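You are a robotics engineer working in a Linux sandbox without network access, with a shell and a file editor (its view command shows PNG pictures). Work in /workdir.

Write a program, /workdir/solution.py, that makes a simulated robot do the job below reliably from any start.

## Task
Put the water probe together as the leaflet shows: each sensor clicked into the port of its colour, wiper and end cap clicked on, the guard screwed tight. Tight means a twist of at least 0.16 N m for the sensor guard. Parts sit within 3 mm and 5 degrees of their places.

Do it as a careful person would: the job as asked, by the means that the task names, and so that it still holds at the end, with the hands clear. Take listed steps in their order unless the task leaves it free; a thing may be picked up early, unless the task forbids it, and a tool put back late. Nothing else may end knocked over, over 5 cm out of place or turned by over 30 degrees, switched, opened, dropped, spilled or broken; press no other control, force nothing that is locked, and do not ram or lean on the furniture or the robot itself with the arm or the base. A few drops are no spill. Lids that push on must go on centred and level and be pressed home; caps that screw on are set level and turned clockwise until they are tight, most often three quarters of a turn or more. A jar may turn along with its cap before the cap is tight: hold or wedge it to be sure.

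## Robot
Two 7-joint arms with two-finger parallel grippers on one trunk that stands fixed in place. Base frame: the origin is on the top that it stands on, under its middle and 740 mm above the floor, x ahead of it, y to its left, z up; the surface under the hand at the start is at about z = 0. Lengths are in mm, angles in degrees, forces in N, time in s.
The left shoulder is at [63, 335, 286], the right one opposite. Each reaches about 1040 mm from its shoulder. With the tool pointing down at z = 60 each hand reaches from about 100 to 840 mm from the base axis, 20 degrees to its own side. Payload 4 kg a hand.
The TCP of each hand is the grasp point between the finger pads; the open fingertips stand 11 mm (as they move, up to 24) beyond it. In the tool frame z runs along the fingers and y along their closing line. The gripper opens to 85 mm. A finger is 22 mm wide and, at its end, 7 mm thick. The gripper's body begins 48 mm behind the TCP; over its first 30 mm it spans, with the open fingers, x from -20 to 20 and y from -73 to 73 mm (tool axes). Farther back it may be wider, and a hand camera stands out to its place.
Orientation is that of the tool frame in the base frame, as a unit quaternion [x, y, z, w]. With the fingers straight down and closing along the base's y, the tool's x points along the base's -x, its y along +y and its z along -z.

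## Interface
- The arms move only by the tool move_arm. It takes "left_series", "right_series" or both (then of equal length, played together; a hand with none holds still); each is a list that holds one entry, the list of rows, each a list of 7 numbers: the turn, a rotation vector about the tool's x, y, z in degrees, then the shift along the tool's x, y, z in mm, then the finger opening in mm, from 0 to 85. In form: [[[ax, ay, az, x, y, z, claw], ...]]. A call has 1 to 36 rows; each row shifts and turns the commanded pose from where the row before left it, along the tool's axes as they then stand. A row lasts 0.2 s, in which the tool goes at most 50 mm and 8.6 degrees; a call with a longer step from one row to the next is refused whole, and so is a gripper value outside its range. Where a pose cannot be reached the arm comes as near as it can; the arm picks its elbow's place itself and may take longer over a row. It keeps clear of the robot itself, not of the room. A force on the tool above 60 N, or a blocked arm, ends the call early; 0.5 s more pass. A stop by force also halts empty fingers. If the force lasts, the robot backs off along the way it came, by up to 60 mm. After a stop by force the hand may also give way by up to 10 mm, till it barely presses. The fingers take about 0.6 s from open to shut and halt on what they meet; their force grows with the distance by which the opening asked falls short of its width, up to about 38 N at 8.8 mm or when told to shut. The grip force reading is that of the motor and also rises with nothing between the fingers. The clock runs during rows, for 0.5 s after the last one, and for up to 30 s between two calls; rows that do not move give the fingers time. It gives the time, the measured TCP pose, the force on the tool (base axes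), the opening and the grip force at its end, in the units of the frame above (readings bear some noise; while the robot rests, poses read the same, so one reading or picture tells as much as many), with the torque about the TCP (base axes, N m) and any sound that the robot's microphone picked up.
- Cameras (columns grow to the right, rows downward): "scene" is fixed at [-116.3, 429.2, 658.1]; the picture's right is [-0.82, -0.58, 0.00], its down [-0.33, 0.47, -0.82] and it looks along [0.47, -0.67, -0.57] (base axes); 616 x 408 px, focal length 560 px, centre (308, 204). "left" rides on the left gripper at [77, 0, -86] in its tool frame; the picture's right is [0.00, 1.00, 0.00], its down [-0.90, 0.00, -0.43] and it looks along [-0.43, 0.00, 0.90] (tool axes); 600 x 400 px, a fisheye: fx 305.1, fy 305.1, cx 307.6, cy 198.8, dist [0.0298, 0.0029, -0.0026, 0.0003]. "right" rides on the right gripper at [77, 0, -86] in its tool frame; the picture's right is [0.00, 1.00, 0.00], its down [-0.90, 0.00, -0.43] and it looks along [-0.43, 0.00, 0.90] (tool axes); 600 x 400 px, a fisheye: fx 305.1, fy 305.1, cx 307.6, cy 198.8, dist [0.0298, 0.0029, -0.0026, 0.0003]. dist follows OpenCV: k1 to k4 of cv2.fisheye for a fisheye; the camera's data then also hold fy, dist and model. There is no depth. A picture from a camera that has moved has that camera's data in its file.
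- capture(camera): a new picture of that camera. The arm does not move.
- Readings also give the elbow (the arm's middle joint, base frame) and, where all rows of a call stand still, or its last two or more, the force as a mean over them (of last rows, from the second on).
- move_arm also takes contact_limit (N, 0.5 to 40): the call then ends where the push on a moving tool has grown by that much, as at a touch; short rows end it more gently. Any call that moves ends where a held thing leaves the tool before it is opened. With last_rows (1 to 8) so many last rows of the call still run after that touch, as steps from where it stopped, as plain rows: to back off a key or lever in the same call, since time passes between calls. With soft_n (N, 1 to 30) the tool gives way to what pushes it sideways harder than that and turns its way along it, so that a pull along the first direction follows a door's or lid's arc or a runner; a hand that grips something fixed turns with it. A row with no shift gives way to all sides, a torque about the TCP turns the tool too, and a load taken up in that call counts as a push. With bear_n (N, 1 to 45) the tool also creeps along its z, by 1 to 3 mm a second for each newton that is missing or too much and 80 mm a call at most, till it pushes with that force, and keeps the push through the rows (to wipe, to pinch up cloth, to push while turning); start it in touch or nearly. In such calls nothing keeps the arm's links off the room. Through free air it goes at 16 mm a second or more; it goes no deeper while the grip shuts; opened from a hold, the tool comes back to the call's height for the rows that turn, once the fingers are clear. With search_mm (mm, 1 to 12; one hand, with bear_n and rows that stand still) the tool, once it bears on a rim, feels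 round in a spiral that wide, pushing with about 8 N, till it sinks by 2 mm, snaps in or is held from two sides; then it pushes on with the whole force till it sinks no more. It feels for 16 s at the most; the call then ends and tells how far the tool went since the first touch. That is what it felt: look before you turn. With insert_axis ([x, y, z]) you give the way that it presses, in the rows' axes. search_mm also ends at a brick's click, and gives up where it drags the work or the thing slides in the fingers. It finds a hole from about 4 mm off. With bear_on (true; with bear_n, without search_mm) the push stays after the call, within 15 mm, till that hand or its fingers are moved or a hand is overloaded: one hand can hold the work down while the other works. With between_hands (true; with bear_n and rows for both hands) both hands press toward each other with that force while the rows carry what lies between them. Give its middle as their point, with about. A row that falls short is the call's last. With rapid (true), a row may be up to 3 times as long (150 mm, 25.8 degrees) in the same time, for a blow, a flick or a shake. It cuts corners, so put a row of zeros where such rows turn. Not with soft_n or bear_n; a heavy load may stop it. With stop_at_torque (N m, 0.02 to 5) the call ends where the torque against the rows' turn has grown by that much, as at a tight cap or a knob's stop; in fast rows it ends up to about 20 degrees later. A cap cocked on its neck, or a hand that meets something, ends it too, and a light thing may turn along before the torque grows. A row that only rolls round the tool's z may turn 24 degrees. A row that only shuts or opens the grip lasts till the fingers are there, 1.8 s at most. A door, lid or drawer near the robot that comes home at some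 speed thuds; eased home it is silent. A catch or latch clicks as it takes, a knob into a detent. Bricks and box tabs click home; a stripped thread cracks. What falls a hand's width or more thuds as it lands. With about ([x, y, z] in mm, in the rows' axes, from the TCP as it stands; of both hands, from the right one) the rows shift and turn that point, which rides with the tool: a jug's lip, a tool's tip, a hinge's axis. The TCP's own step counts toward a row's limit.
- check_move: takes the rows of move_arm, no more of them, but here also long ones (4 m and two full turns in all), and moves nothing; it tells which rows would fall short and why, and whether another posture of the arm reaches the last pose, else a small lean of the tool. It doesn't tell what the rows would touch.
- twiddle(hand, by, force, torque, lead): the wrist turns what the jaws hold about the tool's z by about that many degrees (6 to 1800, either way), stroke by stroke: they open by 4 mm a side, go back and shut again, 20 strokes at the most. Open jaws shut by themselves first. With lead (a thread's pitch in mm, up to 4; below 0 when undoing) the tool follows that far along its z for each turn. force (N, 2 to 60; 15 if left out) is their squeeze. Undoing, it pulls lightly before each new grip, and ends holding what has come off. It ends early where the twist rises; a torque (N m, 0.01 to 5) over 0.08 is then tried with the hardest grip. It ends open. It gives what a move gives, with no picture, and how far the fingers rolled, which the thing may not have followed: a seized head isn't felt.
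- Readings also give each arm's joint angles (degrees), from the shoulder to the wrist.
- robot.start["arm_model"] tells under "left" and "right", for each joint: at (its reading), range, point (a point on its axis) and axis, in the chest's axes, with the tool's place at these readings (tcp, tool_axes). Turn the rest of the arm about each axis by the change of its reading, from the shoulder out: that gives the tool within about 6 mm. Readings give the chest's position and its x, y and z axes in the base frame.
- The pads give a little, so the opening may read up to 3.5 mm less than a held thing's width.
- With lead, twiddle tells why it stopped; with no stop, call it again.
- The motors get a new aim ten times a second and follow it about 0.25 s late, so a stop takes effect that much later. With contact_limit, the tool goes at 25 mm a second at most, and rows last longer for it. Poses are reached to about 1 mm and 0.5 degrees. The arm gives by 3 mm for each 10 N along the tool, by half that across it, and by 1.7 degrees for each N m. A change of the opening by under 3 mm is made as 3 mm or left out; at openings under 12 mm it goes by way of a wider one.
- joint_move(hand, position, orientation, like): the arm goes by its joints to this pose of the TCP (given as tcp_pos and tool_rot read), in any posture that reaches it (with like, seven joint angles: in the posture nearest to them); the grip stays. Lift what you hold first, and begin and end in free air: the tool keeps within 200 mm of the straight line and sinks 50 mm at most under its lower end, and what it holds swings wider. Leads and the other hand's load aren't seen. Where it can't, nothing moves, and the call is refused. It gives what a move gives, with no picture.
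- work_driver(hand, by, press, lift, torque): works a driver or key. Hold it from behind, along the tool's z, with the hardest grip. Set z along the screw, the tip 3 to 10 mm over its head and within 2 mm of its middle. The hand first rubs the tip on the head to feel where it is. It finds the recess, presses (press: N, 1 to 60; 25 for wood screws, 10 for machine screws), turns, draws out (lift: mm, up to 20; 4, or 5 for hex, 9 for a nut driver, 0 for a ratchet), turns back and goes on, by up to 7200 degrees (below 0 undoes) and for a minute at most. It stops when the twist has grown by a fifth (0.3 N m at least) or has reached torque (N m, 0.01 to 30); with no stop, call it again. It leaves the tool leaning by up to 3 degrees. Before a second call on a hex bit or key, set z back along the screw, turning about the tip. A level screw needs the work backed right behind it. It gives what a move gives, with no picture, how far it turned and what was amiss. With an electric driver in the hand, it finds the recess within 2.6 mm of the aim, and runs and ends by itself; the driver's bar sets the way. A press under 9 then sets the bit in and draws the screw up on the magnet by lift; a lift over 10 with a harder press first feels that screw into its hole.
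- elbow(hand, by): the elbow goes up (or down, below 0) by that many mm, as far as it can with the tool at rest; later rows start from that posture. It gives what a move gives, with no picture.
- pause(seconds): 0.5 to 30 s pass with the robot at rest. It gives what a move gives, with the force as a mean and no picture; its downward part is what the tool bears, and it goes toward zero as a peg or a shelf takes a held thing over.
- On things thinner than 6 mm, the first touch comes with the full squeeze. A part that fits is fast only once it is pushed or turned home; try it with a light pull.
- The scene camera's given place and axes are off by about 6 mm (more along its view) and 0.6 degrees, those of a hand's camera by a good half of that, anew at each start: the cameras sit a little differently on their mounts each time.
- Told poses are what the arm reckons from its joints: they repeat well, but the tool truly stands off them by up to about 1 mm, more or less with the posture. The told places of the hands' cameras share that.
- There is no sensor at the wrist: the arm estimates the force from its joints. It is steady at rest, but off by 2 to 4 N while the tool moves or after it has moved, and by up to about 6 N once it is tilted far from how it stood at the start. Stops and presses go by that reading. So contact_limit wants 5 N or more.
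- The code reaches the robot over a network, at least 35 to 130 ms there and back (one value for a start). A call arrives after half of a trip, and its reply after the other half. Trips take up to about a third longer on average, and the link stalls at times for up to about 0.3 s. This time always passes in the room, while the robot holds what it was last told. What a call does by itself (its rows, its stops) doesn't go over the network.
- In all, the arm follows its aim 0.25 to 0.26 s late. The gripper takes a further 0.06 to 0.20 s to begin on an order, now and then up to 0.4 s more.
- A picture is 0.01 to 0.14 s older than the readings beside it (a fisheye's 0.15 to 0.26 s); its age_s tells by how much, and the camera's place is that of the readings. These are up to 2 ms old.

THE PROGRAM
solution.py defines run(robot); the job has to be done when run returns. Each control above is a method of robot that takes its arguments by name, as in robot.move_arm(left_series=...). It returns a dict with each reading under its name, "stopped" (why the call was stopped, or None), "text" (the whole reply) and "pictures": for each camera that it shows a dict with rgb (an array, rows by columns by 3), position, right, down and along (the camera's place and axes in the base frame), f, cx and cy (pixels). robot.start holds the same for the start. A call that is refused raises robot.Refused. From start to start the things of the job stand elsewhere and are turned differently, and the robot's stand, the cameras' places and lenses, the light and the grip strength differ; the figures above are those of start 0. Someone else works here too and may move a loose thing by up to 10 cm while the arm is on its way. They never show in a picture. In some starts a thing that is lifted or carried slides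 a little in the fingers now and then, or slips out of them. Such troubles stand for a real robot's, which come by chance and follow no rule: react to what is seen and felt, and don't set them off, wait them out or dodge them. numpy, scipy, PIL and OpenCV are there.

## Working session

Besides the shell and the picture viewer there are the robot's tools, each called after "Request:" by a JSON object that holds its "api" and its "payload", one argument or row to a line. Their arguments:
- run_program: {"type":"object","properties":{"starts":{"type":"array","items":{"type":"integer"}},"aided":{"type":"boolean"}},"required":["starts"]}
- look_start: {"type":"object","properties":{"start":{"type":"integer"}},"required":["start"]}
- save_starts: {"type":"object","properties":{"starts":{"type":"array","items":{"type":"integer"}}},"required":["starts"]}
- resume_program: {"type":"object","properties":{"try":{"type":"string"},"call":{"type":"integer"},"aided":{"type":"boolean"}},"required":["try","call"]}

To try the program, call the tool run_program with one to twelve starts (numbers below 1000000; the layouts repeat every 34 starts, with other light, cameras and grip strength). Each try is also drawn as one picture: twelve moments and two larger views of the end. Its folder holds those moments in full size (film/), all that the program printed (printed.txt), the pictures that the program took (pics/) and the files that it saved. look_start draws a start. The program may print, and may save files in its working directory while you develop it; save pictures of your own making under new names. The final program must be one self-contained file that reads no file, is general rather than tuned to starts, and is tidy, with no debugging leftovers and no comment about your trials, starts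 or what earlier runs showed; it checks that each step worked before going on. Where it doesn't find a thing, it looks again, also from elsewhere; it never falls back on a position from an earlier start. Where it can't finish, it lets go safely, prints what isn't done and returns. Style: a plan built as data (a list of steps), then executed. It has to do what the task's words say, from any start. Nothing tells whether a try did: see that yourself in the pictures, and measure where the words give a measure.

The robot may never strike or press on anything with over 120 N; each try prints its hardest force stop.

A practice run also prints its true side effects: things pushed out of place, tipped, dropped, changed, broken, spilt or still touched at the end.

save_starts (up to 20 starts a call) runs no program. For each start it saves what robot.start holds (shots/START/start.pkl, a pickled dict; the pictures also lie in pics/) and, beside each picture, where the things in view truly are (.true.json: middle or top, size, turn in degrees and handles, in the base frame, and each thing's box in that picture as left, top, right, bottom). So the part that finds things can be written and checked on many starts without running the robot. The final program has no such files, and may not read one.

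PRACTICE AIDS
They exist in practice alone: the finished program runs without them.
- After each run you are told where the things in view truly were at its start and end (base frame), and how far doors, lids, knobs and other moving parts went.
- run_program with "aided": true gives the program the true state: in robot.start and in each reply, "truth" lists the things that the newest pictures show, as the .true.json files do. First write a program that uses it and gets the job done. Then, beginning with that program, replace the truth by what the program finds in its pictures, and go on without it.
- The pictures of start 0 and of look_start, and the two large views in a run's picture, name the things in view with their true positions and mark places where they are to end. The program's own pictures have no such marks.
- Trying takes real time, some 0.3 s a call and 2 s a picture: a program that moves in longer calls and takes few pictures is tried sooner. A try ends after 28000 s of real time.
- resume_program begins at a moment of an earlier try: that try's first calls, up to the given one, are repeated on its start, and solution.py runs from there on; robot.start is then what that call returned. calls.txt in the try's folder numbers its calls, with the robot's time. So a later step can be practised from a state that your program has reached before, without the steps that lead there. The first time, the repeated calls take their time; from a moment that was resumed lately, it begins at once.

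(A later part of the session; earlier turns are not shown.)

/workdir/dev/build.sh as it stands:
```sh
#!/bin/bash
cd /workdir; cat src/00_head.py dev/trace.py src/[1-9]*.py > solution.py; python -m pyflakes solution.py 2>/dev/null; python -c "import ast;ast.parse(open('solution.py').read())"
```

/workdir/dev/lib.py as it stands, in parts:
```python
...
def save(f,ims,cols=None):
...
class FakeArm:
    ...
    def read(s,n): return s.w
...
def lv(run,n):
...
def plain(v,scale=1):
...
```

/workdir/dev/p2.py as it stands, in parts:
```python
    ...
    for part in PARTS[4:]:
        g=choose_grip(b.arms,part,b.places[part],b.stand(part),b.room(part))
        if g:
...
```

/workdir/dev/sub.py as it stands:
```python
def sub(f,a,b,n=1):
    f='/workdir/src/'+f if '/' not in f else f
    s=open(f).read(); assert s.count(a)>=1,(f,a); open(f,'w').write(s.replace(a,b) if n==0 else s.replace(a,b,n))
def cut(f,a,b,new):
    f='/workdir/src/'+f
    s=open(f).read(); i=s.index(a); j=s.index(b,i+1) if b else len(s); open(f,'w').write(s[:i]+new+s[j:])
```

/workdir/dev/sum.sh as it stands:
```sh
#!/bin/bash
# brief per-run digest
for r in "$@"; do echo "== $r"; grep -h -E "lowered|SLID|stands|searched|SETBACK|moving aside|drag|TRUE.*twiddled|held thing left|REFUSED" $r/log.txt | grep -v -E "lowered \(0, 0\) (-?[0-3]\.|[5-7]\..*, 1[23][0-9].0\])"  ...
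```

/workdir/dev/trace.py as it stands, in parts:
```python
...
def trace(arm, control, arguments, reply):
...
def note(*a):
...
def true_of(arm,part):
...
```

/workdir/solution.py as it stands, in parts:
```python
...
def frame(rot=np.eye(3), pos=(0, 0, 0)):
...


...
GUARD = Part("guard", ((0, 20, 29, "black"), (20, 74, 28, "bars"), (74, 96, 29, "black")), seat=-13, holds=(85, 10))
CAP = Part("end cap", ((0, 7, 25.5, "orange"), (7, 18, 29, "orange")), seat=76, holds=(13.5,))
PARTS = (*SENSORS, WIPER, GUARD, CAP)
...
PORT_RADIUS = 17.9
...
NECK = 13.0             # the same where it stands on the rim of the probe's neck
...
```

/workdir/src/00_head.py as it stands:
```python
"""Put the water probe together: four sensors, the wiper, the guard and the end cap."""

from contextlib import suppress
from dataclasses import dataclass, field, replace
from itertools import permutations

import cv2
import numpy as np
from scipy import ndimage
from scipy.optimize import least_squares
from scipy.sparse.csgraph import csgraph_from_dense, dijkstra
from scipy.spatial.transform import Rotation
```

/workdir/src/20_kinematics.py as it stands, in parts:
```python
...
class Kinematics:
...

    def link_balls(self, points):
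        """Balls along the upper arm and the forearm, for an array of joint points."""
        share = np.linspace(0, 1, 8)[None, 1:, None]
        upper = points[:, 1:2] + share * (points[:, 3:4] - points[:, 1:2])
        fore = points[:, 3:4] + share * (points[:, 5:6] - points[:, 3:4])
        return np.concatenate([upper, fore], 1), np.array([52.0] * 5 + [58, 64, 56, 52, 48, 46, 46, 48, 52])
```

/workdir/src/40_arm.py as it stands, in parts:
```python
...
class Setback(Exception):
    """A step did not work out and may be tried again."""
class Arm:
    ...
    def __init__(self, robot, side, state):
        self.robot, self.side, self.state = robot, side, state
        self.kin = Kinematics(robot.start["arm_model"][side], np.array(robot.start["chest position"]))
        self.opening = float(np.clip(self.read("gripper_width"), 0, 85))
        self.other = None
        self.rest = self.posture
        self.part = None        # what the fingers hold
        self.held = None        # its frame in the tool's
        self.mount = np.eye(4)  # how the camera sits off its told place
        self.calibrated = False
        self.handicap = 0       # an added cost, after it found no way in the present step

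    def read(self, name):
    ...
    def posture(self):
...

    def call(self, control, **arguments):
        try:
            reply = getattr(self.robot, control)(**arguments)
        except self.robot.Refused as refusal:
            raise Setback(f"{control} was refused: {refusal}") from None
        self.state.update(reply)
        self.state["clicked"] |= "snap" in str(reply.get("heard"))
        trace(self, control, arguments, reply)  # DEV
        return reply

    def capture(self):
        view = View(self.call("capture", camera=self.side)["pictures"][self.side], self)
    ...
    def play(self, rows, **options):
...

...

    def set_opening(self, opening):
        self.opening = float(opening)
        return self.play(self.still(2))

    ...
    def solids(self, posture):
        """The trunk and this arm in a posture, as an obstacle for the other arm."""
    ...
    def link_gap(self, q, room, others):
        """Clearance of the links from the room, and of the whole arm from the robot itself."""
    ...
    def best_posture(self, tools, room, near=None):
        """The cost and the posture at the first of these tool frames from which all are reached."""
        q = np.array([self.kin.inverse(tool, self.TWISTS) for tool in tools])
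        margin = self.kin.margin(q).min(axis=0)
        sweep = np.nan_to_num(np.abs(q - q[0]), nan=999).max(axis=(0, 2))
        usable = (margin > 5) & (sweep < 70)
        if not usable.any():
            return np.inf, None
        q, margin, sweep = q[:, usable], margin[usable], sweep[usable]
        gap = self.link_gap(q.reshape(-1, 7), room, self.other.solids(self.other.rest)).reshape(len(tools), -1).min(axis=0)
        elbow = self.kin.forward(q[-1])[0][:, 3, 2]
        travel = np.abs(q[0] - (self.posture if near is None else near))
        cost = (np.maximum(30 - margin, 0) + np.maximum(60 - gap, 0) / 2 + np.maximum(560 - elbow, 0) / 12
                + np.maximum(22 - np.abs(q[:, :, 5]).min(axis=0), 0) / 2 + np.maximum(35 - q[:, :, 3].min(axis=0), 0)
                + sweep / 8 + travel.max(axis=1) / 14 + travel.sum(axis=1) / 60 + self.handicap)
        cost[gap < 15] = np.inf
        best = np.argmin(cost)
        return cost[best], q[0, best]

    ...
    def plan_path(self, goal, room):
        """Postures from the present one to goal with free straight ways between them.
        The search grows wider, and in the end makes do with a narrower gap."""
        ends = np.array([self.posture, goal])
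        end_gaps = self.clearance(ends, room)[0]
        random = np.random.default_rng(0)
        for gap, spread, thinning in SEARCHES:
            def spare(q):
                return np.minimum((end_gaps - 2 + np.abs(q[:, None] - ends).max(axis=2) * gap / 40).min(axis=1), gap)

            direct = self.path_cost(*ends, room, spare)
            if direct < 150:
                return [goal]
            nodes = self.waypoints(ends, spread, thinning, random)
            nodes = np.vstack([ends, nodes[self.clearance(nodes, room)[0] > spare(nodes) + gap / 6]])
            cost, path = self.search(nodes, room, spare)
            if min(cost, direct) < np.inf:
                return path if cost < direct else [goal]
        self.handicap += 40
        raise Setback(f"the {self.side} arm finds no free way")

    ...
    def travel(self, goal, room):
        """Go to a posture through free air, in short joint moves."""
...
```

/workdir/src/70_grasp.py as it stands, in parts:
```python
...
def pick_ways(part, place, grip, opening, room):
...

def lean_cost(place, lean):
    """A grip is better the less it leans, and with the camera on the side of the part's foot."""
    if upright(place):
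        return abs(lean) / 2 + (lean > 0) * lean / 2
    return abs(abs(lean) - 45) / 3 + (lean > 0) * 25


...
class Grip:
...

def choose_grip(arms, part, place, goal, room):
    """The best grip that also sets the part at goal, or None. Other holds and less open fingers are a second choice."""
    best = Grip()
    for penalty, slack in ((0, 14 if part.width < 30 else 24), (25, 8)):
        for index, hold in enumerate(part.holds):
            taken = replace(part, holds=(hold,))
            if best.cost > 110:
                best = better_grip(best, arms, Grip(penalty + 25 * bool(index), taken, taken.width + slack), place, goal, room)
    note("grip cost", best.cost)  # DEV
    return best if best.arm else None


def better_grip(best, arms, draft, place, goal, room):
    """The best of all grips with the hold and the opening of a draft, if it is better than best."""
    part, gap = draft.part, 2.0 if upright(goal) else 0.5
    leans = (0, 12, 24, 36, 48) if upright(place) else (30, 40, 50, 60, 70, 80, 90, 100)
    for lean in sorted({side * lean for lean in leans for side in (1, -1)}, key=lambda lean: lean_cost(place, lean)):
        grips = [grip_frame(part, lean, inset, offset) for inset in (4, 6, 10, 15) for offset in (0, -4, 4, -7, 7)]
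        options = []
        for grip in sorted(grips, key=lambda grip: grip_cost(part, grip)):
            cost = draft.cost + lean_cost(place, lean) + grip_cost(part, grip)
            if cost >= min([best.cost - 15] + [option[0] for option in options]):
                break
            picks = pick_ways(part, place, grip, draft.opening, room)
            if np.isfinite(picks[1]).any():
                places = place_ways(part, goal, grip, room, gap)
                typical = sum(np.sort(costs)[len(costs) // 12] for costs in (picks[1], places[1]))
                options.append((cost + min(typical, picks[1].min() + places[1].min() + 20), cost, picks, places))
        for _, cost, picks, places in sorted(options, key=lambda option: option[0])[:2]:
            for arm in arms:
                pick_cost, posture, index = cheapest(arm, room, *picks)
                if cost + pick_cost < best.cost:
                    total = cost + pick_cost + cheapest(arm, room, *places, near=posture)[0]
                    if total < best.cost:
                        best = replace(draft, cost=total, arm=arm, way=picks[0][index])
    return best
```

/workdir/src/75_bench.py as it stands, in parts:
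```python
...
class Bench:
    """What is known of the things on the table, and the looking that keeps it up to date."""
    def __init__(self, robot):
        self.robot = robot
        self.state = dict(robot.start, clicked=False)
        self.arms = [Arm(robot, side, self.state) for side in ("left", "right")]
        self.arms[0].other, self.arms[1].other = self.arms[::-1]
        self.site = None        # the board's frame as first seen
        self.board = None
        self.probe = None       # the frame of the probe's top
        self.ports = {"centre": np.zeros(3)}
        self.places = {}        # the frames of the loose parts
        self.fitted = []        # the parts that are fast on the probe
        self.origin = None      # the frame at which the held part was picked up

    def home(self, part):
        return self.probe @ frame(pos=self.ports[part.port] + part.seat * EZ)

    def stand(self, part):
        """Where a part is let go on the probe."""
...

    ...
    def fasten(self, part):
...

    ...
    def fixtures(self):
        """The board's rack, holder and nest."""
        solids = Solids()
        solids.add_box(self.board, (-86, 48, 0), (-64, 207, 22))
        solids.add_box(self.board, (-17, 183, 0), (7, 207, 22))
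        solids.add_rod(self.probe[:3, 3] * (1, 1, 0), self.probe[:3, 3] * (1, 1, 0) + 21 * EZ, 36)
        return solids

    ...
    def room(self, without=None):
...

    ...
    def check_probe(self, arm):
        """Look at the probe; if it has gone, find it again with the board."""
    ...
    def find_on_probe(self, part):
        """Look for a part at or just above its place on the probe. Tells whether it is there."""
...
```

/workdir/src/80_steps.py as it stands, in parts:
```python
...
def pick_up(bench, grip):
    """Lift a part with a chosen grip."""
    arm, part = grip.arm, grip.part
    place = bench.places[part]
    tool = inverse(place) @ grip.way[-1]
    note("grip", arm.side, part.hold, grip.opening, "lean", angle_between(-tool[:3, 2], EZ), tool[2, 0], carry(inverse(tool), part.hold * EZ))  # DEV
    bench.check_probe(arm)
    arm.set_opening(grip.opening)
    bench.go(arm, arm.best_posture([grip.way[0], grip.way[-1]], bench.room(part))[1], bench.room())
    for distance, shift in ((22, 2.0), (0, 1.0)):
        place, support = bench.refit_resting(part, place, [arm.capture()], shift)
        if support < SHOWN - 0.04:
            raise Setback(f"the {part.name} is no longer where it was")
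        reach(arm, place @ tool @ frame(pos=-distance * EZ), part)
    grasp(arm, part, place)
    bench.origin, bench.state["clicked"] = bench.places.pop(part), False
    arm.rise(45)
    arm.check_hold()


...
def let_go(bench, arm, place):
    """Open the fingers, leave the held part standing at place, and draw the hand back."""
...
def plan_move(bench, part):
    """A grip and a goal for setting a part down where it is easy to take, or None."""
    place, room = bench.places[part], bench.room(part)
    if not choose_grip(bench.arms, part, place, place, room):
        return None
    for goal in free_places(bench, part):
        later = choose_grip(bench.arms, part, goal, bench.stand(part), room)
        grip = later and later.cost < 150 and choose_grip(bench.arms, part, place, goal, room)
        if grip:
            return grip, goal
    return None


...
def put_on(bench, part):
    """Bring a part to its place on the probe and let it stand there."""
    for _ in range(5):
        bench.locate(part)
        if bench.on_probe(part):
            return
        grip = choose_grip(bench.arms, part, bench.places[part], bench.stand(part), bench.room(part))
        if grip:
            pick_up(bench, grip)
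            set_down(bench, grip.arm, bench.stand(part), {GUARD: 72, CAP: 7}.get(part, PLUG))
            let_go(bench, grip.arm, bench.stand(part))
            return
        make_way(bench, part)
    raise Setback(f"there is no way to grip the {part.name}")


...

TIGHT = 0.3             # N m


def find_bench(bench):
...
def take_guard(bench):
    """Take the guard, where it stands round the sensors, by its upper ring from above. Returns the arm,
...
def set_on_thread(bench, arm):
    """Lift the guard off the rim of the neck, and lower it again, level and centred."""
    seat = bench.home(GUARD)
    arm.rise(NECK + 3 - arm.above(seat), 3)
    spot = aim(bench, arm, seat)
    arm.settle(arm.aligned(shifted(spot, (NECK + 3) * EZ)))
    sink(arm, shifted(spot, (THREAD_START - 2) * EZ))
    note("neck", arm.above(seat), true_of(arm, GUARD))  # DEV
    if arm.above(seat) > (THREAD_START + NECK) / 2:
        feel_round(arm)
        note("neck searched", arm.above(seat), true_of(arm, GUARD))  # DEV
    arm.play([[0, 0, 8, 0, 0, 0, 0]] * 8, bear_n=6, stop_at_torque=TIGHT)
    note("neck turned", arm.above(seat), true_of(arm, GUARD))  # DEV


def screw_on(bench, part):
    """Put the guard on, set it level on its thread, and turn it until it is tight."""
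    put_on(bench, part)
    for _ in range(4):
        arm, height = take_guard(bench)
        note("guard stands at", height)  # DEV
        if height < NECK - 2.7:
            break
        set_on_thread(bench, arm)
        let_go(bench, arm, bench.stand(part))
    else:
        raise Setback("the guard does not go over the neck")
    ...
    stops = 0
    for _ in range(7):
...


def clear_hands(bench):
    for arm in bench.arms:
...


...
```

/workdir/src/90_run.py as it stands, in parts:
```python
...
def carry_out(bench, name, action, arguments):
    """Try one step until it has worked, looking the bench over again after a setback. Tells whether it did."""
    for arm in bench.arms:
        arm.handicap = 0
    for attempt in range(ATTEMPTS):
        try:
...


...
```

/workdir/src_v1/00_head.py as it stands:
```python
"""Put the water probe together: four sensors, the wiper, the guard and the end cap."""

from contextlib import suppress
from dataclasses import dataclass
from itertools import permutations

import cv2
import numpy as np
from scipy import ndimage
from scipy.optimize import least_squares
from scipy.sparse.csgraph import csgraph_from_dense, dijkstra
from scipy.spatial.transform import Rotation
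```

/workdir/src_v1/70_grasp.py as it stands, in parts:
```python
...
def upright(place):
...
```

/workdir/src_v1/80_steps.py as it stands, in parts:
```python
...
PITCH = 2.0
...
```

```bash
cd /workdir; dev/sum.sh runs/032* | grep -v "start2$" | grep -v -E "twiddled|not where it had" | cut -c1-120; grep -B8 "SETBACK" runs/032_start4/log.txt | grep -v "view " | cut -c1-190; grep -B12 "SETBACK" runs/032_start10/log.txt | grep -v "view " | cut -c1-190 | head -12;  grep -B1 "SETBACK" runs/032_start15/log.txt | cut -c1-190
```

```text
== runs/032_start1
 REFUSED 3 [ -66.7    7.3  -27.7  138.2 -123.5   -0.9   10.6] 
 guard stands at 12.57 
 neck searched 10.58 TRUE [273.0, 229.0, 130.0] tilt 2 yaw 60.0 
 guard stands at 5.27 
== runs/032_start10
 lowered (0, 0) 10.66  [ 0.2 -0.1] TRUE [285.0, -184.0, 115.0] tilt 0 yaw -89.0 
 lowered (2, 0) 0.56  [ 0.1 -0.3] TRUE [284.0, -182.0, 105.0] tilt 0 yaw -89.0 
 SETBACK something is in the way to the wiper 
 SETBACK something is in the way to the wiper 
 lowered (0, 0) 4.53  [-0.2  0.6] TRUE [272.0, -169.0, 130.0] tilt 0 yaw 167.0 
 guard stands at 11.22 
 neck searched 11.27 TRUE [272.0, -173.0, 130.0] tilt 3 yaw 169.0 
 guard stands at 6.16 
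== runs/032_start11
 REFUSED 3 [ 48.   41.4 -26.7  99.9 -87.6   7.   31.5] 
 guard stands at 11.84 
 neck searched 7.04 TRUE [274.0, -169.0, 126.0] tilt 2 yaw 42.0 
 guard stands at 8.68 
== runs/032_start14
 lowered (0, 0) 9.59  [0.6 0.5] TRUE [285.0, 18.0, 114.0] tilt 0 yaw -105.0 
 lowered (2, 0) 0.8  [0.6 0.5] TRUE [284.0, 16.0, 105.0] tilt 0 yaw -105.0 
 SLID [ 1.4  1.3 -2.5] 1.39 
 guard stands at 12.37 
 neck searched 10.92 TRUE [272.0, 34.0, 130.0] tilt 3 yaw -76.0 
 guard stands at 6.17 
== runs/032_start15
 guard stands at 12.74 
 neck searched 10.61 TRUE [273.0, -172.0, 130.0] tilt 2 yaw -61.0 
 guard stands at 5.25 
 SETBACK the end cap is no longer where it was 
== runs/032_start16
 REFUSED 3 [ -9.4   7.8 -55.8 141.3 -97.6  -5.1 -51.2] 
 REFUSED 3 [-15.   22.8 -34.8 134.5 -76.2  36.7 -28.3] 
 SLID [-0.1  0.3  4. ] 3.63 
 guard stands at 5.05 
== runs/032_start17
 SLID [ 2.4 -1.2  0.1] 1.14 
 lowered (0, 0) 9.07  [-0.8  0. ] TRUE [272.0, 231.0, 131.0] tilt 1 yaw -120.0 
 guard stands at 12.93 
 neck searched 10.85 TRUE [273.0, 227.0, 130.0] tilt 2 yaw -116.0 
 guard stands at 5.85 
 guard stands at 12.04 
 neck searched 10.59 TRUE [223.0, 178.0, 129.0] tilt 3 yaw -52.0 
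 guard stands at 6.09 
 SETBACK the guard is not screwed home 
== runs/032_start25
 lowered (0, 0) 11.62  [0.1 0.4] TRUE [257.0, 17.0, 117.0] tilt 0 yaw -164.0 
 lowered (2, 0) 0.92  [ 0.6 -0.2] TRUE [260.0, 17.0, 106.0] tilt 0 yaw -164.0 
 guard stands at 6.09 
== runs/032_start4
 lowered (0, 0) 10.07  [-0.  -0.1] TRUE [260.0, 44.0, 115.0] tilt 1 yaw -105.0 
 lowered (2, 0) 1.47  [-0.2 -0.1] TRUE [261.0, 42.0, 106.0] tilt 0 yaw -105.0 
 REFUSED 3 [-26.1  72.4 -24.  142.5 -78.4  69.5  25.1] 
 SLID [2.  0.1 4.1] 3.91 
 SETBACK the left arm does not reach there 
 REFUSED 3 [-38.   70.6 -38.7 134.1 -66.9  59.   20. ] 
 REFUSED 2 [-38.   70.6 -38.7 134.1 -66.9  59.   20. ] 
 SLID [3.1 0.1 2.1] 2.6 
 lowered (0, 0) 13.0  [-0.4  0.2] TRUE [273.0, 32.0, 125.0] tilt 3 yaw 75.0 
 lowered (2, 0) 2.8  [-0.2 -0.8] TRUE [272.0, 29.0, 115.0] tilt 3 yaw 75.0 
#328 577s l move_  p[  80.3 -152.6   85.2] z[-0.57, -0.22, -0.79] F[ 0.8 -1.9 -0.6] w10.4 g2.6 q[ 54  44 -16 104 -41  43
 SETBACK the part is not in the fingers 
 lowered (0, 0) 10.78  [-0.1  0.8] TRUE [271.0, 27.0, 133.0] tilt 6 yaw 126.0 
 guard stands at 11.92 
 neck searched 9.75 TRUE [271.0, 32.0, 129.0] tilt 3 yaw 126.0 
 guard stands at 6.46 
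== runs/032_start7
 guard stands at 13.03 
 neck searched 6.43 TRUE [270.0, 131.0, 125.0] tilt 1 yaw -178.0 
 guard stands at 6.16 
== runs/032_start8
 moving aside wiper [248.3 499.    3.8] [0.  1.  0.1] 
 SLID [ 1.4  0.7 -2.6] 0.2 
 guard stands at 6.43 
  #204 353s l joint  p[287.   62.3 238.5] z[-0.14, -0.99, -0.05] F[ 0.2  0.3 -2.9] w19.6 g33.8 q[-30  54 -30 139 -72  62  17] dq 1  
>> REFUSED 3 [-26.1  72.4 -24.  142.5 -78.4  69.5  25.1] [cpu 77]
  #205 354s l joint  p[279.4  55.5 237.2] z[-0.11, -0.99, 0.07] F[ 2.3 -0.7 -0.7] w19.6 g33.7 q[-28  62 -26 141 -76  66  21] dq 1  
  #206 356s l joint  p[274.4  50.2 231.8] z[-0.04, -0.98, 0.18] F[3.6 1.9 0. ] w19.6 g33.4 q[ -8  68  -2 143 -77  92  30] dq 23  
>> fit69 held wiper s=0.39 c[273.5  29.1 191.9] tilt 0.4 head 99.7 foot moved [ 0.1 -1.1 -0.6] err [0.5 1.1 1.9] T2/76 v[52]
>> fit70 held wiper s=0.48 c[273.5  28.3 191.2] tilt 3.8 head 87.8 foot moved [-0.1 -4.4 -1.2] err [0.5 0.3 1.2] T2/76 v[52]
>> SLID [2.  0.1 4.1] 3.91 [cpu 78]
>> SETBACK the left arm does not reach there [cpu 78]
--
>> fit159 rest guard s=0.50 c[  93.8 -124.    29.1] tilt 89.8 head 56.9 foot moved [-0.4  1.   0. ] err [0.8 1.  0.1] T90/-33 v[81]
  #324 572s l move_ {'contact_limit': 6} p[  93.4 -147.4   56.9] z[-0.57, -0.22, -0.79] F[ 1.2 -1.2 -0.6] w82.4 g0.0 q[ 52  48 -16 104 -41  41  87]   
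>> fit160 rest guard s=0.59 c[  93.2 -123.7   29.1] tilt 89.8 head 56.8 foot moved [-0.7  0.3 -0. ] err [0.2 1.3 0.1] T90/-33 v[82]
  #326 574s l move_ {'contact_limit': 6} p[  80.5 -152.4   39.3] z[-0.57, -0.22, -0.79] F[ 0.9 -0.8  0.9] w82.4 g0.0 q[ 53  50 -17 104 -42  38  89]   
  #327 576s l move_  p[  80.5 -152.8   40.3] z[-0.57, -0.22, -0.79] F[ 3.3 -1.5  0.7] w57.2 g33.8 q[ 53  50 -17 104 -42  38  88]   
  #328 577s l move_  p[  80.3 -152.6   85.2] z[-0.57, -0.22, -0.79] F[ 0.8 -1.9 -0.6] w10.4 g2.6 q[ 54  44 -16 104 -41  43  84]  stopped in row 4 (left hand): the held thing left the tool; t
>> SETBACK the part is not in the fingers [cpu 124]
>> fit66 probe  s=0.57 c[ 271.6 -170.7   83.3] tilt 0.0 head 0.0 foot moved [-0.3 -0.1  0. ] err [-0.4 -0.7 -0.2] T0/-90 v[49]
  #192 349s r move_  p[ 309.1 -211.8  214.9] z[-0.32, 0.26, -0.91] F[0.  0.7 0.4] w29.3 g0.2 q[ 29  15  29 115 -24  73  67]   
  #193 351s r joint  p[ 299.2 -105.1  167.9] z[-0.05, 0.3, -0.95] F[-0.9  0.1  0.9] w29.3 g0.1 q[ 47  11  23 128 -33  42  54] dq 4  
  #194 354s r joint  p[264.7 -56.6 150. ] z[0.19, 0.35, -0.92] F[-1.5  0.8  1.8] w29.3 g0.0 q[ 68   8  22 141 -44  12  41] dq 2  
  #195 357s r joint  p[235.9  47.5  81.5] z[0.6, 0.19, -0.78] F[-0.2  1.2 -0.2] w29.3 g0.1 q[103  36  15 131 -92 -28  40] dq 1  
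>> fit67 rest wiper s=0.54 c[307.   74.2  12.3] tilt 77.8 head -150.0 foot moved [ 0.5 -0.4 -0.1] err [ 0.  -0.8  0.3] T77/-13 v[50]
  #197 359s r move_ {'contact_limit': 6} p[257.3  52.   55.7] z[0.6, 0.19, -0.78] F[-0.6  1.1 -0.9] w29.3 g0.0 q[ 99  41  16 131 -80 -27  30]   
>> fit68 rest wiper s=0.54 c[306.7  74.1  12.4] tilt 77.9 head -150.1 foot moved [-0.3 -0.2  0.1] err [-0.3 -0.9  0.4] T77/-13 v[51]
  #199 361s r move_ {'contact_limit': 6} p[265.8  55.9  43.5] z[0.6, 0.19, -0.78] F[-0.7  1.4  1.4] w29.3 g0.1 q[ 98  43  15 130 -76 -27  26]  stopped in row 5 (right hand): the force on the
  #200 362s r move_ {'contact_limit': 6} p[267.   56.7  43.3] z[0.6, 0.19, -0.77] F[-0.1  1.2  1.5] w29.3 g0.1 q[ 97  43  15 130 -75 -27  26]  stopped in row 2 (right hand): the force on the
>> SETBACK something is in the way to the wiper [cpu 83]
--
>> fit93 rest end cap s=0.00 c[ 352.7 -295.2   17. ] tilt 0.0 head 0.0 foot moved [0. 0. 0.] err [ 84.7 -41.2  -0. ] T0/141 v[71]
>> SETBACK the end cap is no longer where it was [cpu 103]
```

```bash
cd /workdir; grep -B6 -A1 "SETBACK" runs/032_start10/log.txt | grep -v "view " | cut -c1-150 | tail -9; grep ">> grip" runs/032_start10/log.txt | sed -n 9,14p | cut -c1-100; ls runs/032_start10/film; python - <<'E'
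exec(open('dev/lib.py').read())
v=lv('032_start10',51); w=lv('032_start10',50)
save('/tmp/a.png',[plain(w),plain(v)])
print([ (k,t['centre']) for k,t in v.truth.items()])
E
```

```text
  #201 363s r move_  p[266.7  56.4  43.1] z[0.6, 0.19, -0.77] F[-0.7  0.5  0.4] w37.2 g0.1 q[ 97  43  15 130 -75 -27  26]   
--
>> fit95 rest wiper s=0.53 c[307.5  74.2  12.4] tilt 77.9 head -149.9 foot moved [-0.2 -0.2  0.1] err [-0.5 -1.8  0.4] T77/-11 v[60]
  #231 435s r move_ {'contact_limit': 6} p[257.1  52.7  57.2] z[0.6, 0.19, -0.77] F[-0.2  1.7  0.3] w30.0 g0.1 q[ 88  40   0 130 -82 -37  33]   
>> fit96 rest wiper s=0.54 c[307.1  73.5  12.5] tilt 77.9 head -149.9 foot moved [-0.4 -0.7  0.2] err [-0.9 -2.5  0.5] T77/-11 v[61]
  #233 437s r move_ {'contact_limit': 6} p[267.2  55.8  43. ] z[0.6, 0.19, -0.77] F[-0.2 -0.8  0.9] w30.0 g0.8 q[ 86  43   0 130 -77 -37  30]  stopped
  #234 438s r move_ {'contact_limit': 6} p[267.   56.2  43.1] z[0.6, 0.19, -0.77] F[-0.9  0.3 -0.3] w30.0 g0.1 q[ 86  43   0 130 -77 -37  30]  stopped
>> SETBACK something is in the way to the wiper [cpu 107]
  #235 439s r move_  p[267.   56.1  42.9] z[0.6, 0.19, -0.77] F[-0.8  0.3 -1. ] w37.9 g0.0 q[ 86  43   0 130 -77 -37  30]   
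>> grip cost 112.83 [cpu 81]
>> grip right 77 29.6 lean 40.0 -0.64 [-7.  -0.  19.8] [cpu 81]
>> grip cost 117.92 [cpu 106]
>> grip right 77 29.6 lean 40.0 -0.64 [-7.   0.  19.8] [cpu 106]
>> grip cost 118.47 [cpu 129]
>> grip right 77 29.6 lean 40.0 -0.64 [-7.   0.  19.8] [cpu 129]
00_0s.png
01_19s.png
02_59s.png
03_112s.png
04_142s.png
05_182s.png
06_256s.png
07_316s.png
08_394s.png
09_512s.png
10_772s.png
11_870s.png
[('blue sensor', [284.0, -157.0, 101.0]), ('red sensor', [284.0, -182.0, 104.0]), ('yellow sensor', [259.0, -157.0, 105.0]), ('green sensor', [259.0, -182.0, 105.0]), ('wiper', [307.0, 75.0, 12.0]), ('sensor guard', [260.0, -425.0, 35.0]), ('end cap', [324.0, -258.0, 17.0]), ('grey work board', [287.0, -170.0, 11.0]), ('probe body', [272.0, -170.0, 46.0]), ('water probe leaflet', [498.0, -165.0, 143.0])]
```

View /tmp/a.png

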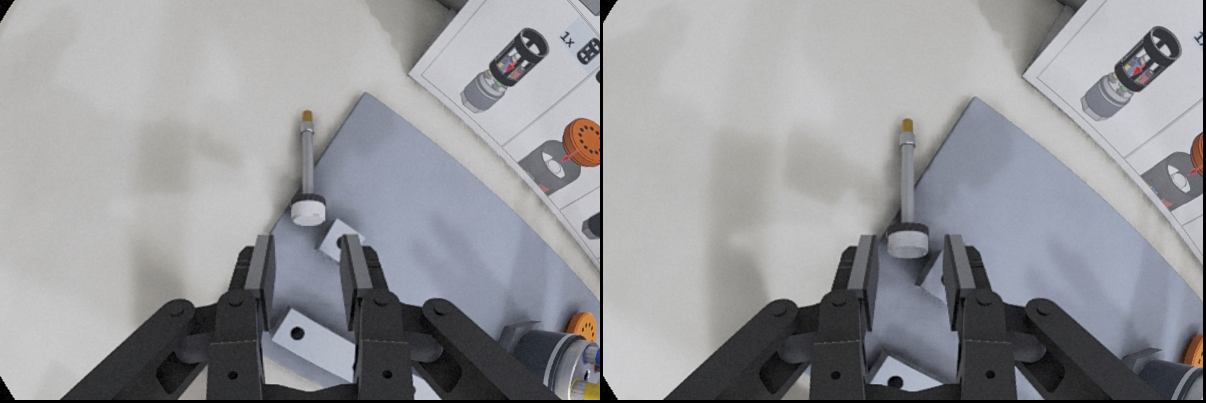

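```bash
cd /workdir; python - <<'E'
exec(open('dev/sub.py').read())
f='40_arm.py'
sub(f,"        self.handicap = 0       # an added cost, after it found no way in the present step\n","")
sub(f,"        self.handicap += 40\n","")
sub(f," + travel.sum(axis=1) / 60 + self.handicap)"," + travel.sum(axis=1) / 60\n                + np.abs(self.kin.wrist(q[-1]) + 25) / 8)")
sub('90_run.py','''    for arm in bench.arms:
        arm.handicap = 0
''','')
sub(f,'''        trace(self, control, arguments, reply)  # DEV
''','''        trace(self, control, arguments, reply)  # DEV
        if "blocked" in str(reply.get("stopped")):
            raise Setback(f"the {self.side} arm was blocked")
''')
sub(f,'''    def set_opening(''','''    def roll(self, degrees, step, **options):
        """Turn the hand about its own axis, at step degrees a row."""
        count = int(abs(degrees) / step) + 1
        return self.play([[0, 0, degrees / count, 0, 0, 0, self.opening]] * count, **options)

    def set_opening(''')
sub('20_kinematics.py','''    def link_balls(''','''    def wrist(self, q):
        """The angle of the last joint, counted about the tool's z."""
        return q[..., 6] * (self.axes[6] @ self.tool[:, 2])

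    def link_balls(''')
f='75_bench.py'
sub(f,"(-86, 48, 0), (-64, 207, 22)","(-88, 46, 0), (-62, 209, 22)")
sub(f,"(-17, 183, 0), (7, 207, 22)","(-19, 181, 0), (9, 209, 22)")
sub(f,'''picked up

''','''picked up
        self.tried = []         # the tool frames of the grips that were tried

''')
f='70_grasp.py'
sub(f,'''def lean_cost(''','''def repeat_costs(ways, tried):
    """For each way, a cost if it ends in much the same grip as one that was tried before."""
    tools, costs = np.array(ways)[:, -1], np.zeros(len(ways))
    for tool in tried:
        same = np.abs(tools - tool)
        costs += 80 * ((same[:, :3, :3].max(axis=(1, 2)) < 0.25) & (same[:, :3, 3].max(axis=1) < 12))
    return costs


def lean_cost(''')
sub(f,"def choose_grip(arms, part, place, goal, room):","def choose_grip(bench, part, place, goal):")
sub(f,"better_grip(best, arms, Grip(penalty + 25 * bool(index), taken, taken.width + slack), place, goal, room)","better_grip(bench, best, Grip(penalty + 25 * bool(index), taken, taken.width + slack), place, goal)")
sub(f,"def better_grip(best, arms, draft, place, goal, room):","def better_grip(bench, best, draft, place, goal):")
sub(f,"    part, gap = draft.part, 2.0 if upright(goal) else 0.5","    part, room, gap = draft.part, bench.room(draft.part), 2.0 if upright(goal) else 0.5")
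sub(f,'''            picks = pick_ways(part, place, grip, draft.opening, room)
''','''            ways, costs = pick_ways(part, place, grip, draft.opening, room)
            picks = ways, costs + repeat_costs(ways, bench.tried)
''')
sub(f,"for arm in arms:\n                pick_cost","for arm in bench.arms:\n                pick_cost")
f='80_steps.py'
sub(f,'''    place, room = bench.places[part], bench.room(part)
    if not choose_grip(bench.arms, part, place, place, room):''','''    place = bench.places[part]
    if not choose_grip(bench, part, place, place):''')
sub(f,"choose_grip(bench.arms, part, goal, bench.stand(part), room)","choose_grip(bench, part, goal, bench.stand(part))")
sub(f,"choose_grip(bench.arms, part, place, goal, room)","choose_grip(bench, part, place, goal)")
sub(f,"choose_grip(bench.arms, part, bench.places[part], bench.stand(part), bench.room(part))","choose_grip(bench, part, bench.places[part], bench.stand(part))")
sub(f,'''    bench.check_probe(arm)
    arm.set_opening(grip.opening)
''','''    bench.check_probe(arm)
    bench.tried.append(grip.way[-1])
    arm.set_opening(grip.opening)
''')
sub(f,"arm.play([[0, 0, 8, 0, 0, 0, 0]] * 8, bear_n=6, stop_at_torque=TIGHT)","arm.roll(60, 8, bear_n=6, stop_at_torque=TIGHT)")
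cut(f,"def screw_on","def clear_hands",'''def turn_tight(bench, arm):
    """Turn the guard, stroke by stroke about the middle of the wrist's range, until it stops twice running."""
    arm.roll(36, 8, bear_n=6, stop_at_torque=TIGHT)
    stops = 0
    for _ in range(16):
        arm.set_opening(GUARD.width + 16)
        if not stops:
            arm.roll(-STROKE / 2 - arm.kin.wrist(arm.posture), 20)
        if arm.link_gap(arm.posture[None], bench.room(), arm.other.solids(arm.other.posture))[0] < 12:
            raise Setback(f"the {arm.side} arm has no room to turn the guard")
        reply = arm.call("twiddle", hand=arm.side, by=STROKE, force=30, torque=TIGHT, lead=PITCH)
        note("twiddled", reply["stopped"], reply["fingers rolled"], true_of(arm, GUARD), true_of(arm, None))  # DEV
        stops = stops + 1 if "torque" in (reply["stopped"] or "") else 0
        if stops > 1 and reply["fingers rolled"] < 20:
            return
    raise Setback("the guard does not get tight")


def screw_on(bench, part):
    """Put the guard on, set it level on its thread, and turn it until it is tight."""
    put_on(bench, part)
    for _ in range(4):
        arm, height = take_guard(bench)
        note("guard stands at", height)  # DEV
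        if height < NECK - 2.7:
            break
        set_on_thread(bench, arm)
        let_go(bench, arm, bench.stand(part))
    else:
        raise Setback("the guard does not go over the neck")
    turn_tight(bench, arm)
    let_go(bench, arm, bench.home(part))
    if not bench.find_on_probe(part) or bench.places[part][2, 3] > bench.home(part)[2, 3] + 3.5:
        raise Setback("the guard is not screwed home")
    bench.fasten(part)


''')
sub(f,"TIGHT = 0.3             # N m\n","TIGHT = 0.3             # N m\nSTROKE = 130.0          # degrees\n")
E
sed -i 's/choose_grip(b.arms,part,b.places\[part\],b.stand(part),b.room(part))/choose_grip(b,part,b.places[part],b.stand(part))/' dev/*.py
cat > dev/x_guard.py <<'E'

def run(robot):
    b=Bench(robot); L,R=b.arms
    b.site=b.board=frame(pos=(237,180,0)); b.probe=frame(pos=(222.3,179.3,83.1))
    PORTS=dict(red=(1,-1),blue=(1,1),green=(-1,-1),yellow=(-1,1))
    b.ports.update({c:np.array([*o,0])*PORT_RADIUS/2**.5 for c,o in PORTS.items()})
    b.fitted=list(PARTS[:5]); b.places[CAP]=frame(pos=(273,40,8)); b.places[GUARD]=b.stand(GUARD)
    L.opening=0; L.part=GUARD
    turn_tight(b,L)
E
grep -h " twidd" runs/032_start1/log.txt | grep "#" | cut -c150-520 | tail -2; cat src/00_head.py dev/trace.py src/[1-9]*.py dev/x_guard.py > solution.py
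```

```text
 -28 -81 133 -35  56  50]  the twist at the wrist rose to the torque asked for {'fingers rolled': 327.0, 'strokes': 4}
 -26 -84 133 -33  55  54]  the twist at the wrist rose to the torque asked for {'fingers rolled': 2.0, 'strokes': 2}
```

Request:
{"api": "resume_program", "payload": {
  "try": "032_start2",
  "call": 317,
  "aided": true
}}

```text
start 2: the program ran to its end; ended at 749 s after 30 calls; force stops 0; side effects: none; picture: runs/033_start2/film.png
truly, at the start (base frame, mm): blue sensor middle [162.0, 330.0, 40.0], turned -90.0 degrees; red sensor middle [162.0, 240.0, 43.0], turned -90.0 degrees; yellow sensor middle [162.0, 285.0, 44.0], turned -90.0 degrees; green sensor middle [162.0, 375.0, 44.0], turned -90.0 degrees; wiper middle [235.0, 317.0, 16.0], turned 109.0 degrees; sensor guard middle [175.0, 60.0, 37.0], turned -178.0 degrees; end cap middle [273.0, 40.0, 17.0], turned 63.0 degrees; water probe leaflet middle [440.0, 271.0, 143.0], turned -94.0 degrees; probe body middle [222.0, 180.0, 46.0], turned -90.0 degrees; grey work board middle [237.0, 180.0, 11.0], turned -90.0 degrees
truly, at the end (base frame, mm): blue sensor middle [237.0, 191.0, 101.0], turned -38.0 degrees; red sensor middle [234.0, 166.0, 104.0], turned -98.0 degrees; yellow sensor middle [212.0, 195.0, 105.0], turned -65.0 degrees; green sensor middle [209.0, 170.0, 105.0], turned 81.0 degrees; wiper middle [223.0, 180.0, 113.0], turned -71.0 degrees; sensor guard middle [223.0, 180.0, 118.0], turned -74.0 degrees; end cap middle [256.0, 34.0, 17.0], turned 55.0 degrees; probe body middle [223.0, 180.0, 46.0], turned -98.0 degrees; grey work board middle [238.0, 178.0, 11.0], turned -98.0 degrees; water probe leaflet middle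 [440.0, 271.0, 143.0], turned -94.0 degrees
```

```bash
cd /workdir; cat runs/033_start2/log.txt | sed -E "s/\{'by[^}]*\}//; s/z\[[^]]*\]//" | cut -c1-170
```

```text
  #1 624s l move_ {'bear_n': 6, 'stop_at_torque': 0.3} p[222.3 178.6 169.5]  F[-0.1  1.4  6.5] w56.7 g43.6 q[-29  12 -80 134  16  46 -62]   
  #2 625s l move_  p[222.3 178.7 169.5]  F[ 0.9 -1.1 -0.6] w74.1 g0.0 q[-30  12 -80 134  16  46 -62]   
  #3 626s l move_  p[222.1 178.9 168.4]  F[ 0.6 -1.6 -0.1] w74.1 g0.1 q[-30  11 -80 134  15  44 -63]   
  #4 634s l twidd  p[223.2 180.3 167.8]  F[ 0.6 -2.9  0.2] w71.3 g0.1 q[-28  32 -97 134  39  57  33]   {'fingers rolled': 130.0, 'strokes': 2}
>> twiddled None 130.0 TRUE [222.0, 180.0, 123.0] tilt 0 yaw 129.0 TRUE [222.0, 180.0, 46.0] tilt 0 yaw -92.0 [cpu 1]
  #5 635s l move_  p[223.2 180.3 167.8]  F[ 0.6 -2.9  0.2] w74.1 g0.1 q[-28  32 -97 134  39  57  33]   
  #6 637s l move_  p[223.7 179.9 167.6]  F[ 0.8 -2.8 -1.1] w74.1 g0.1 q[-19   5 -63 135   6  43 -20]   
  #7 646s l twidd  p[222.3 180.3 167. ]  F[ 1.1 -2.  -0.5] w71.6 g0.0 q[-20   5 -65 135   7  43 109]   {'fingers rolled': 130.0, 'strokes': 2}
>> twiddled None 130.0 TRUE [222.0, 180.0, 122.0] tilt 0 yaw -1.0 TRUE [222.0, 180.0, 46.0] tilt 0 yaw -92.0 [cpu 1]
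  #8 647s l move_  p[222.3 180.3 167. ]  F[ 1.1 -2.  -0.6] w74.7 g0.1 q[-20   5 -65 135   7  43 109]   
  #9 650s l move_  p[222.6 180.6 166.8]  F[ 0.2 -2.5 -0.9] w74.7 g0.1 q[ 10   2 -32 136   1  43 -58]   
  #10 658s l twidd  p[222.6 180.2 166.1]  F[ 0.5 -1.5 -0.6] w71.3 g0.0 q[  6   2 -37 136   2  42  71]   {'fingers rolled': 130.0, 'strokes': 2}
>> twiddled None 130.0 TRUE [222.0, 180.0, 122.0] tilt 0 yaw -132.0 TRUE [222.0, 180.0, 46.0] tilt 0 yaw -92.0 [cpu 1]
  #11 660s l move_  p[222.6 180.2 166.1]  F[ 0.5 -1.4 -0.6] w74.4 g0.1 q[  6   2 -37 136   2  42  71]   
  #12 662s l move_  p[223.  180.6 165.8]  F[ 0.6 -2.   0.1] w74.4 g0.0 q[ 13   2 -29 136   1  42 -65]   
  #13 671s l twidd  p[222.8 179.2 165.3]  F[ 0.9 -2.3 -1.4] w71.6 g0.1 q[  8   2 -35 136   2  42  64]   {'fingers rolled': 130.0, 'strokes': 2}
>> twiddled None 130.0 TRUE [222.0, 180.0, 121.0] tilt 0 yaw 98.0 TRUE [222.0, 180.0, 46.0] tilt 0 yaw -92.0 [cpu 1]
  #14 672s l move_  p[222.8 179.2 165.3]  F[ 0.9 -2.3 -1.4] w74.4 g0.1 q[  8   2 -35 136   2  42  64]   
  #15 675s l move_  p[223.1 179.6 165.3]  F[ 0.3 -1.2 -1.1] w74.4 g0.1 q[ 15   2 -28 136   1  42 -64]   
  #16 683s l twidd  p[222.8 179.9 164.9]  F[-0.2 -2.2  0.4] w70.7 g0.0 q[ 10   3 -33 135   2  42  65]   {'fingers rolled': 130.0, 'strokes': 2}
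>> twiddled None 130.0 TRUE [222.0, 180.0, 120.0] tilt 0 yaw -31.0 TRUE [222.0, 180.0, 46.0] tilt 0 yaw -92.0 [cpu 1]
  #17 684s l move_  p[222.8 179.9 164.9]  F[-0.2 -2.3  0.6] w74.1 g0.2 q[ 10   3 -33 135   2  42  65]   
  #18 687s l move_  p[222.7 179.4 165.6]  F[ 0.4 -1.3 -0.8] w74.1 g0.1 q[ 17   2 -26 136   1  42 -64]   
  #19 695s l twidd  p[222.7 179.9 164. ]  F[ 1.5 -0.2 -0.1] w71.3 g0.0 q[ 11   3 -32 136   2  42  66]   {'fingers rolled': 130.0, 'strokes': 2}
>> twiddled None 130.0 TRUE [222.0, 180.0, 120.0] tilt 0 yaw -162.0 TRUE [222.0, 180.0, 46.0] tilt 0 yaw -92.0 [cpu 1]
  #20 696s l move_  p[222.7 179.8 164. ]  F[ 1.4 -0.2 -0.1] w74.4 g0.0 q[ 11   3 -32 136   2  42  66]   
  #21 699s l move_  p[222.5 179.7 164.4]  F[-0.6 -1.8 -1.1] w74.4 g0.0 q[ 18   2 -25 136   1  42 -65]   
  #22 708s l twidd  p[222.6 179.6 163.9]  F[ 0.1 -0.6 -1. ] w71.6 g0.0 q[ 13   3 -30 136   2  42  65]   {'fingers rolled': 130.0, 'strokes': 2}
>> twiddled None 130.0 TRUE [222.0, 180.0, 119.0] tilt 0 yaw 68.0 TRUE [222.0, 180.0, 46.0] tilt 0 yaw -92.0 [cpu 1]
  #23 709s l move_  p[222.6 179.6 163.9]  F[ 0.1 -0.6 -0.8] w74.7 g0.0 q[ 13   3 -30 136   2  42  65]   
  #24 712s l move_  p[222.9 180.2 163.3]  F[ 1.1 -1.2 -0.8] w74.7 g0.1 q[ 19   2 -23 136   1  42 -63]   
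  #25 720s l twidd  p[222.7 179.4 162.7]  F[-0.4 -0.1  0.2] w71.6 g0.1 q[ 13   3 -30 136   2  42  66]   {'fingers rolled': 130.0, 'strokes': 2}
>> twiddled None 130.0 TRUE [222.0, 180.0, 118.0] tilt 0 yaw -61.0 TRUE [222.0, 180.0, 46.0] tilt 0 yaw -92.0 [cpu 1]
  #26 721s l move_  p[222.7 179.4 162.7]  F[-0.2 -0.2  0.3] w74.7 g0.0 q[ 13   3 -30 136   2  42  66]   
  #27 724s l move_  p[222.1 179.3 162.9]  F[ 1.1 -1.7 -0.1] w74.7 g0.1 q[ 20   2 -23 136   1  42 -65]   
  #28 736s l twidd  p[221.7 179.6 163.6]  F[ 0.3 -0.2 -0.6] w70.7 g0.0 q[ 20   2 -23 136   1  42 -55]  the twist at the wrist rose to the torque asked for {'fingers rolle
>> twiddled the twist at the wrist rose to the torque asked for 2.0 TRUE [222.0, 180.0, 118.0] tilt 0 yaw -68.0 TRUE [222.0, 180.0, 46.0] tilt 0 yaw -92.0 [cpu 1]
  #29 737s l move_  p[221.7 179.6 163.6]  F[ 0.3 -0.2 -0.6] w74.1 g0.1 q[ 20   2 -23 136   1  42 -55]   
  #30 749s l twidd  p[221.4 180.1 163.8]  F[ 1.  -0.5 -0.9] w70.7 g0.0 q[ 19   2 -23 136   0  42 -48]  the twist at the wrist rose to the torque asked for {'fingers rolle
>> twiddled the twist at the wrist rose to the torque asked for 2.0 TRUE [223.0, 180.0, 118.0] tilt 0 yaw -74.0 TRUE [223.0, 180.0, 46.0] tilt 0 yaw -98.0 [cpu 1]
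```

```bash
cd /workdir; dev/build.sh
```

```text
(no output)
```

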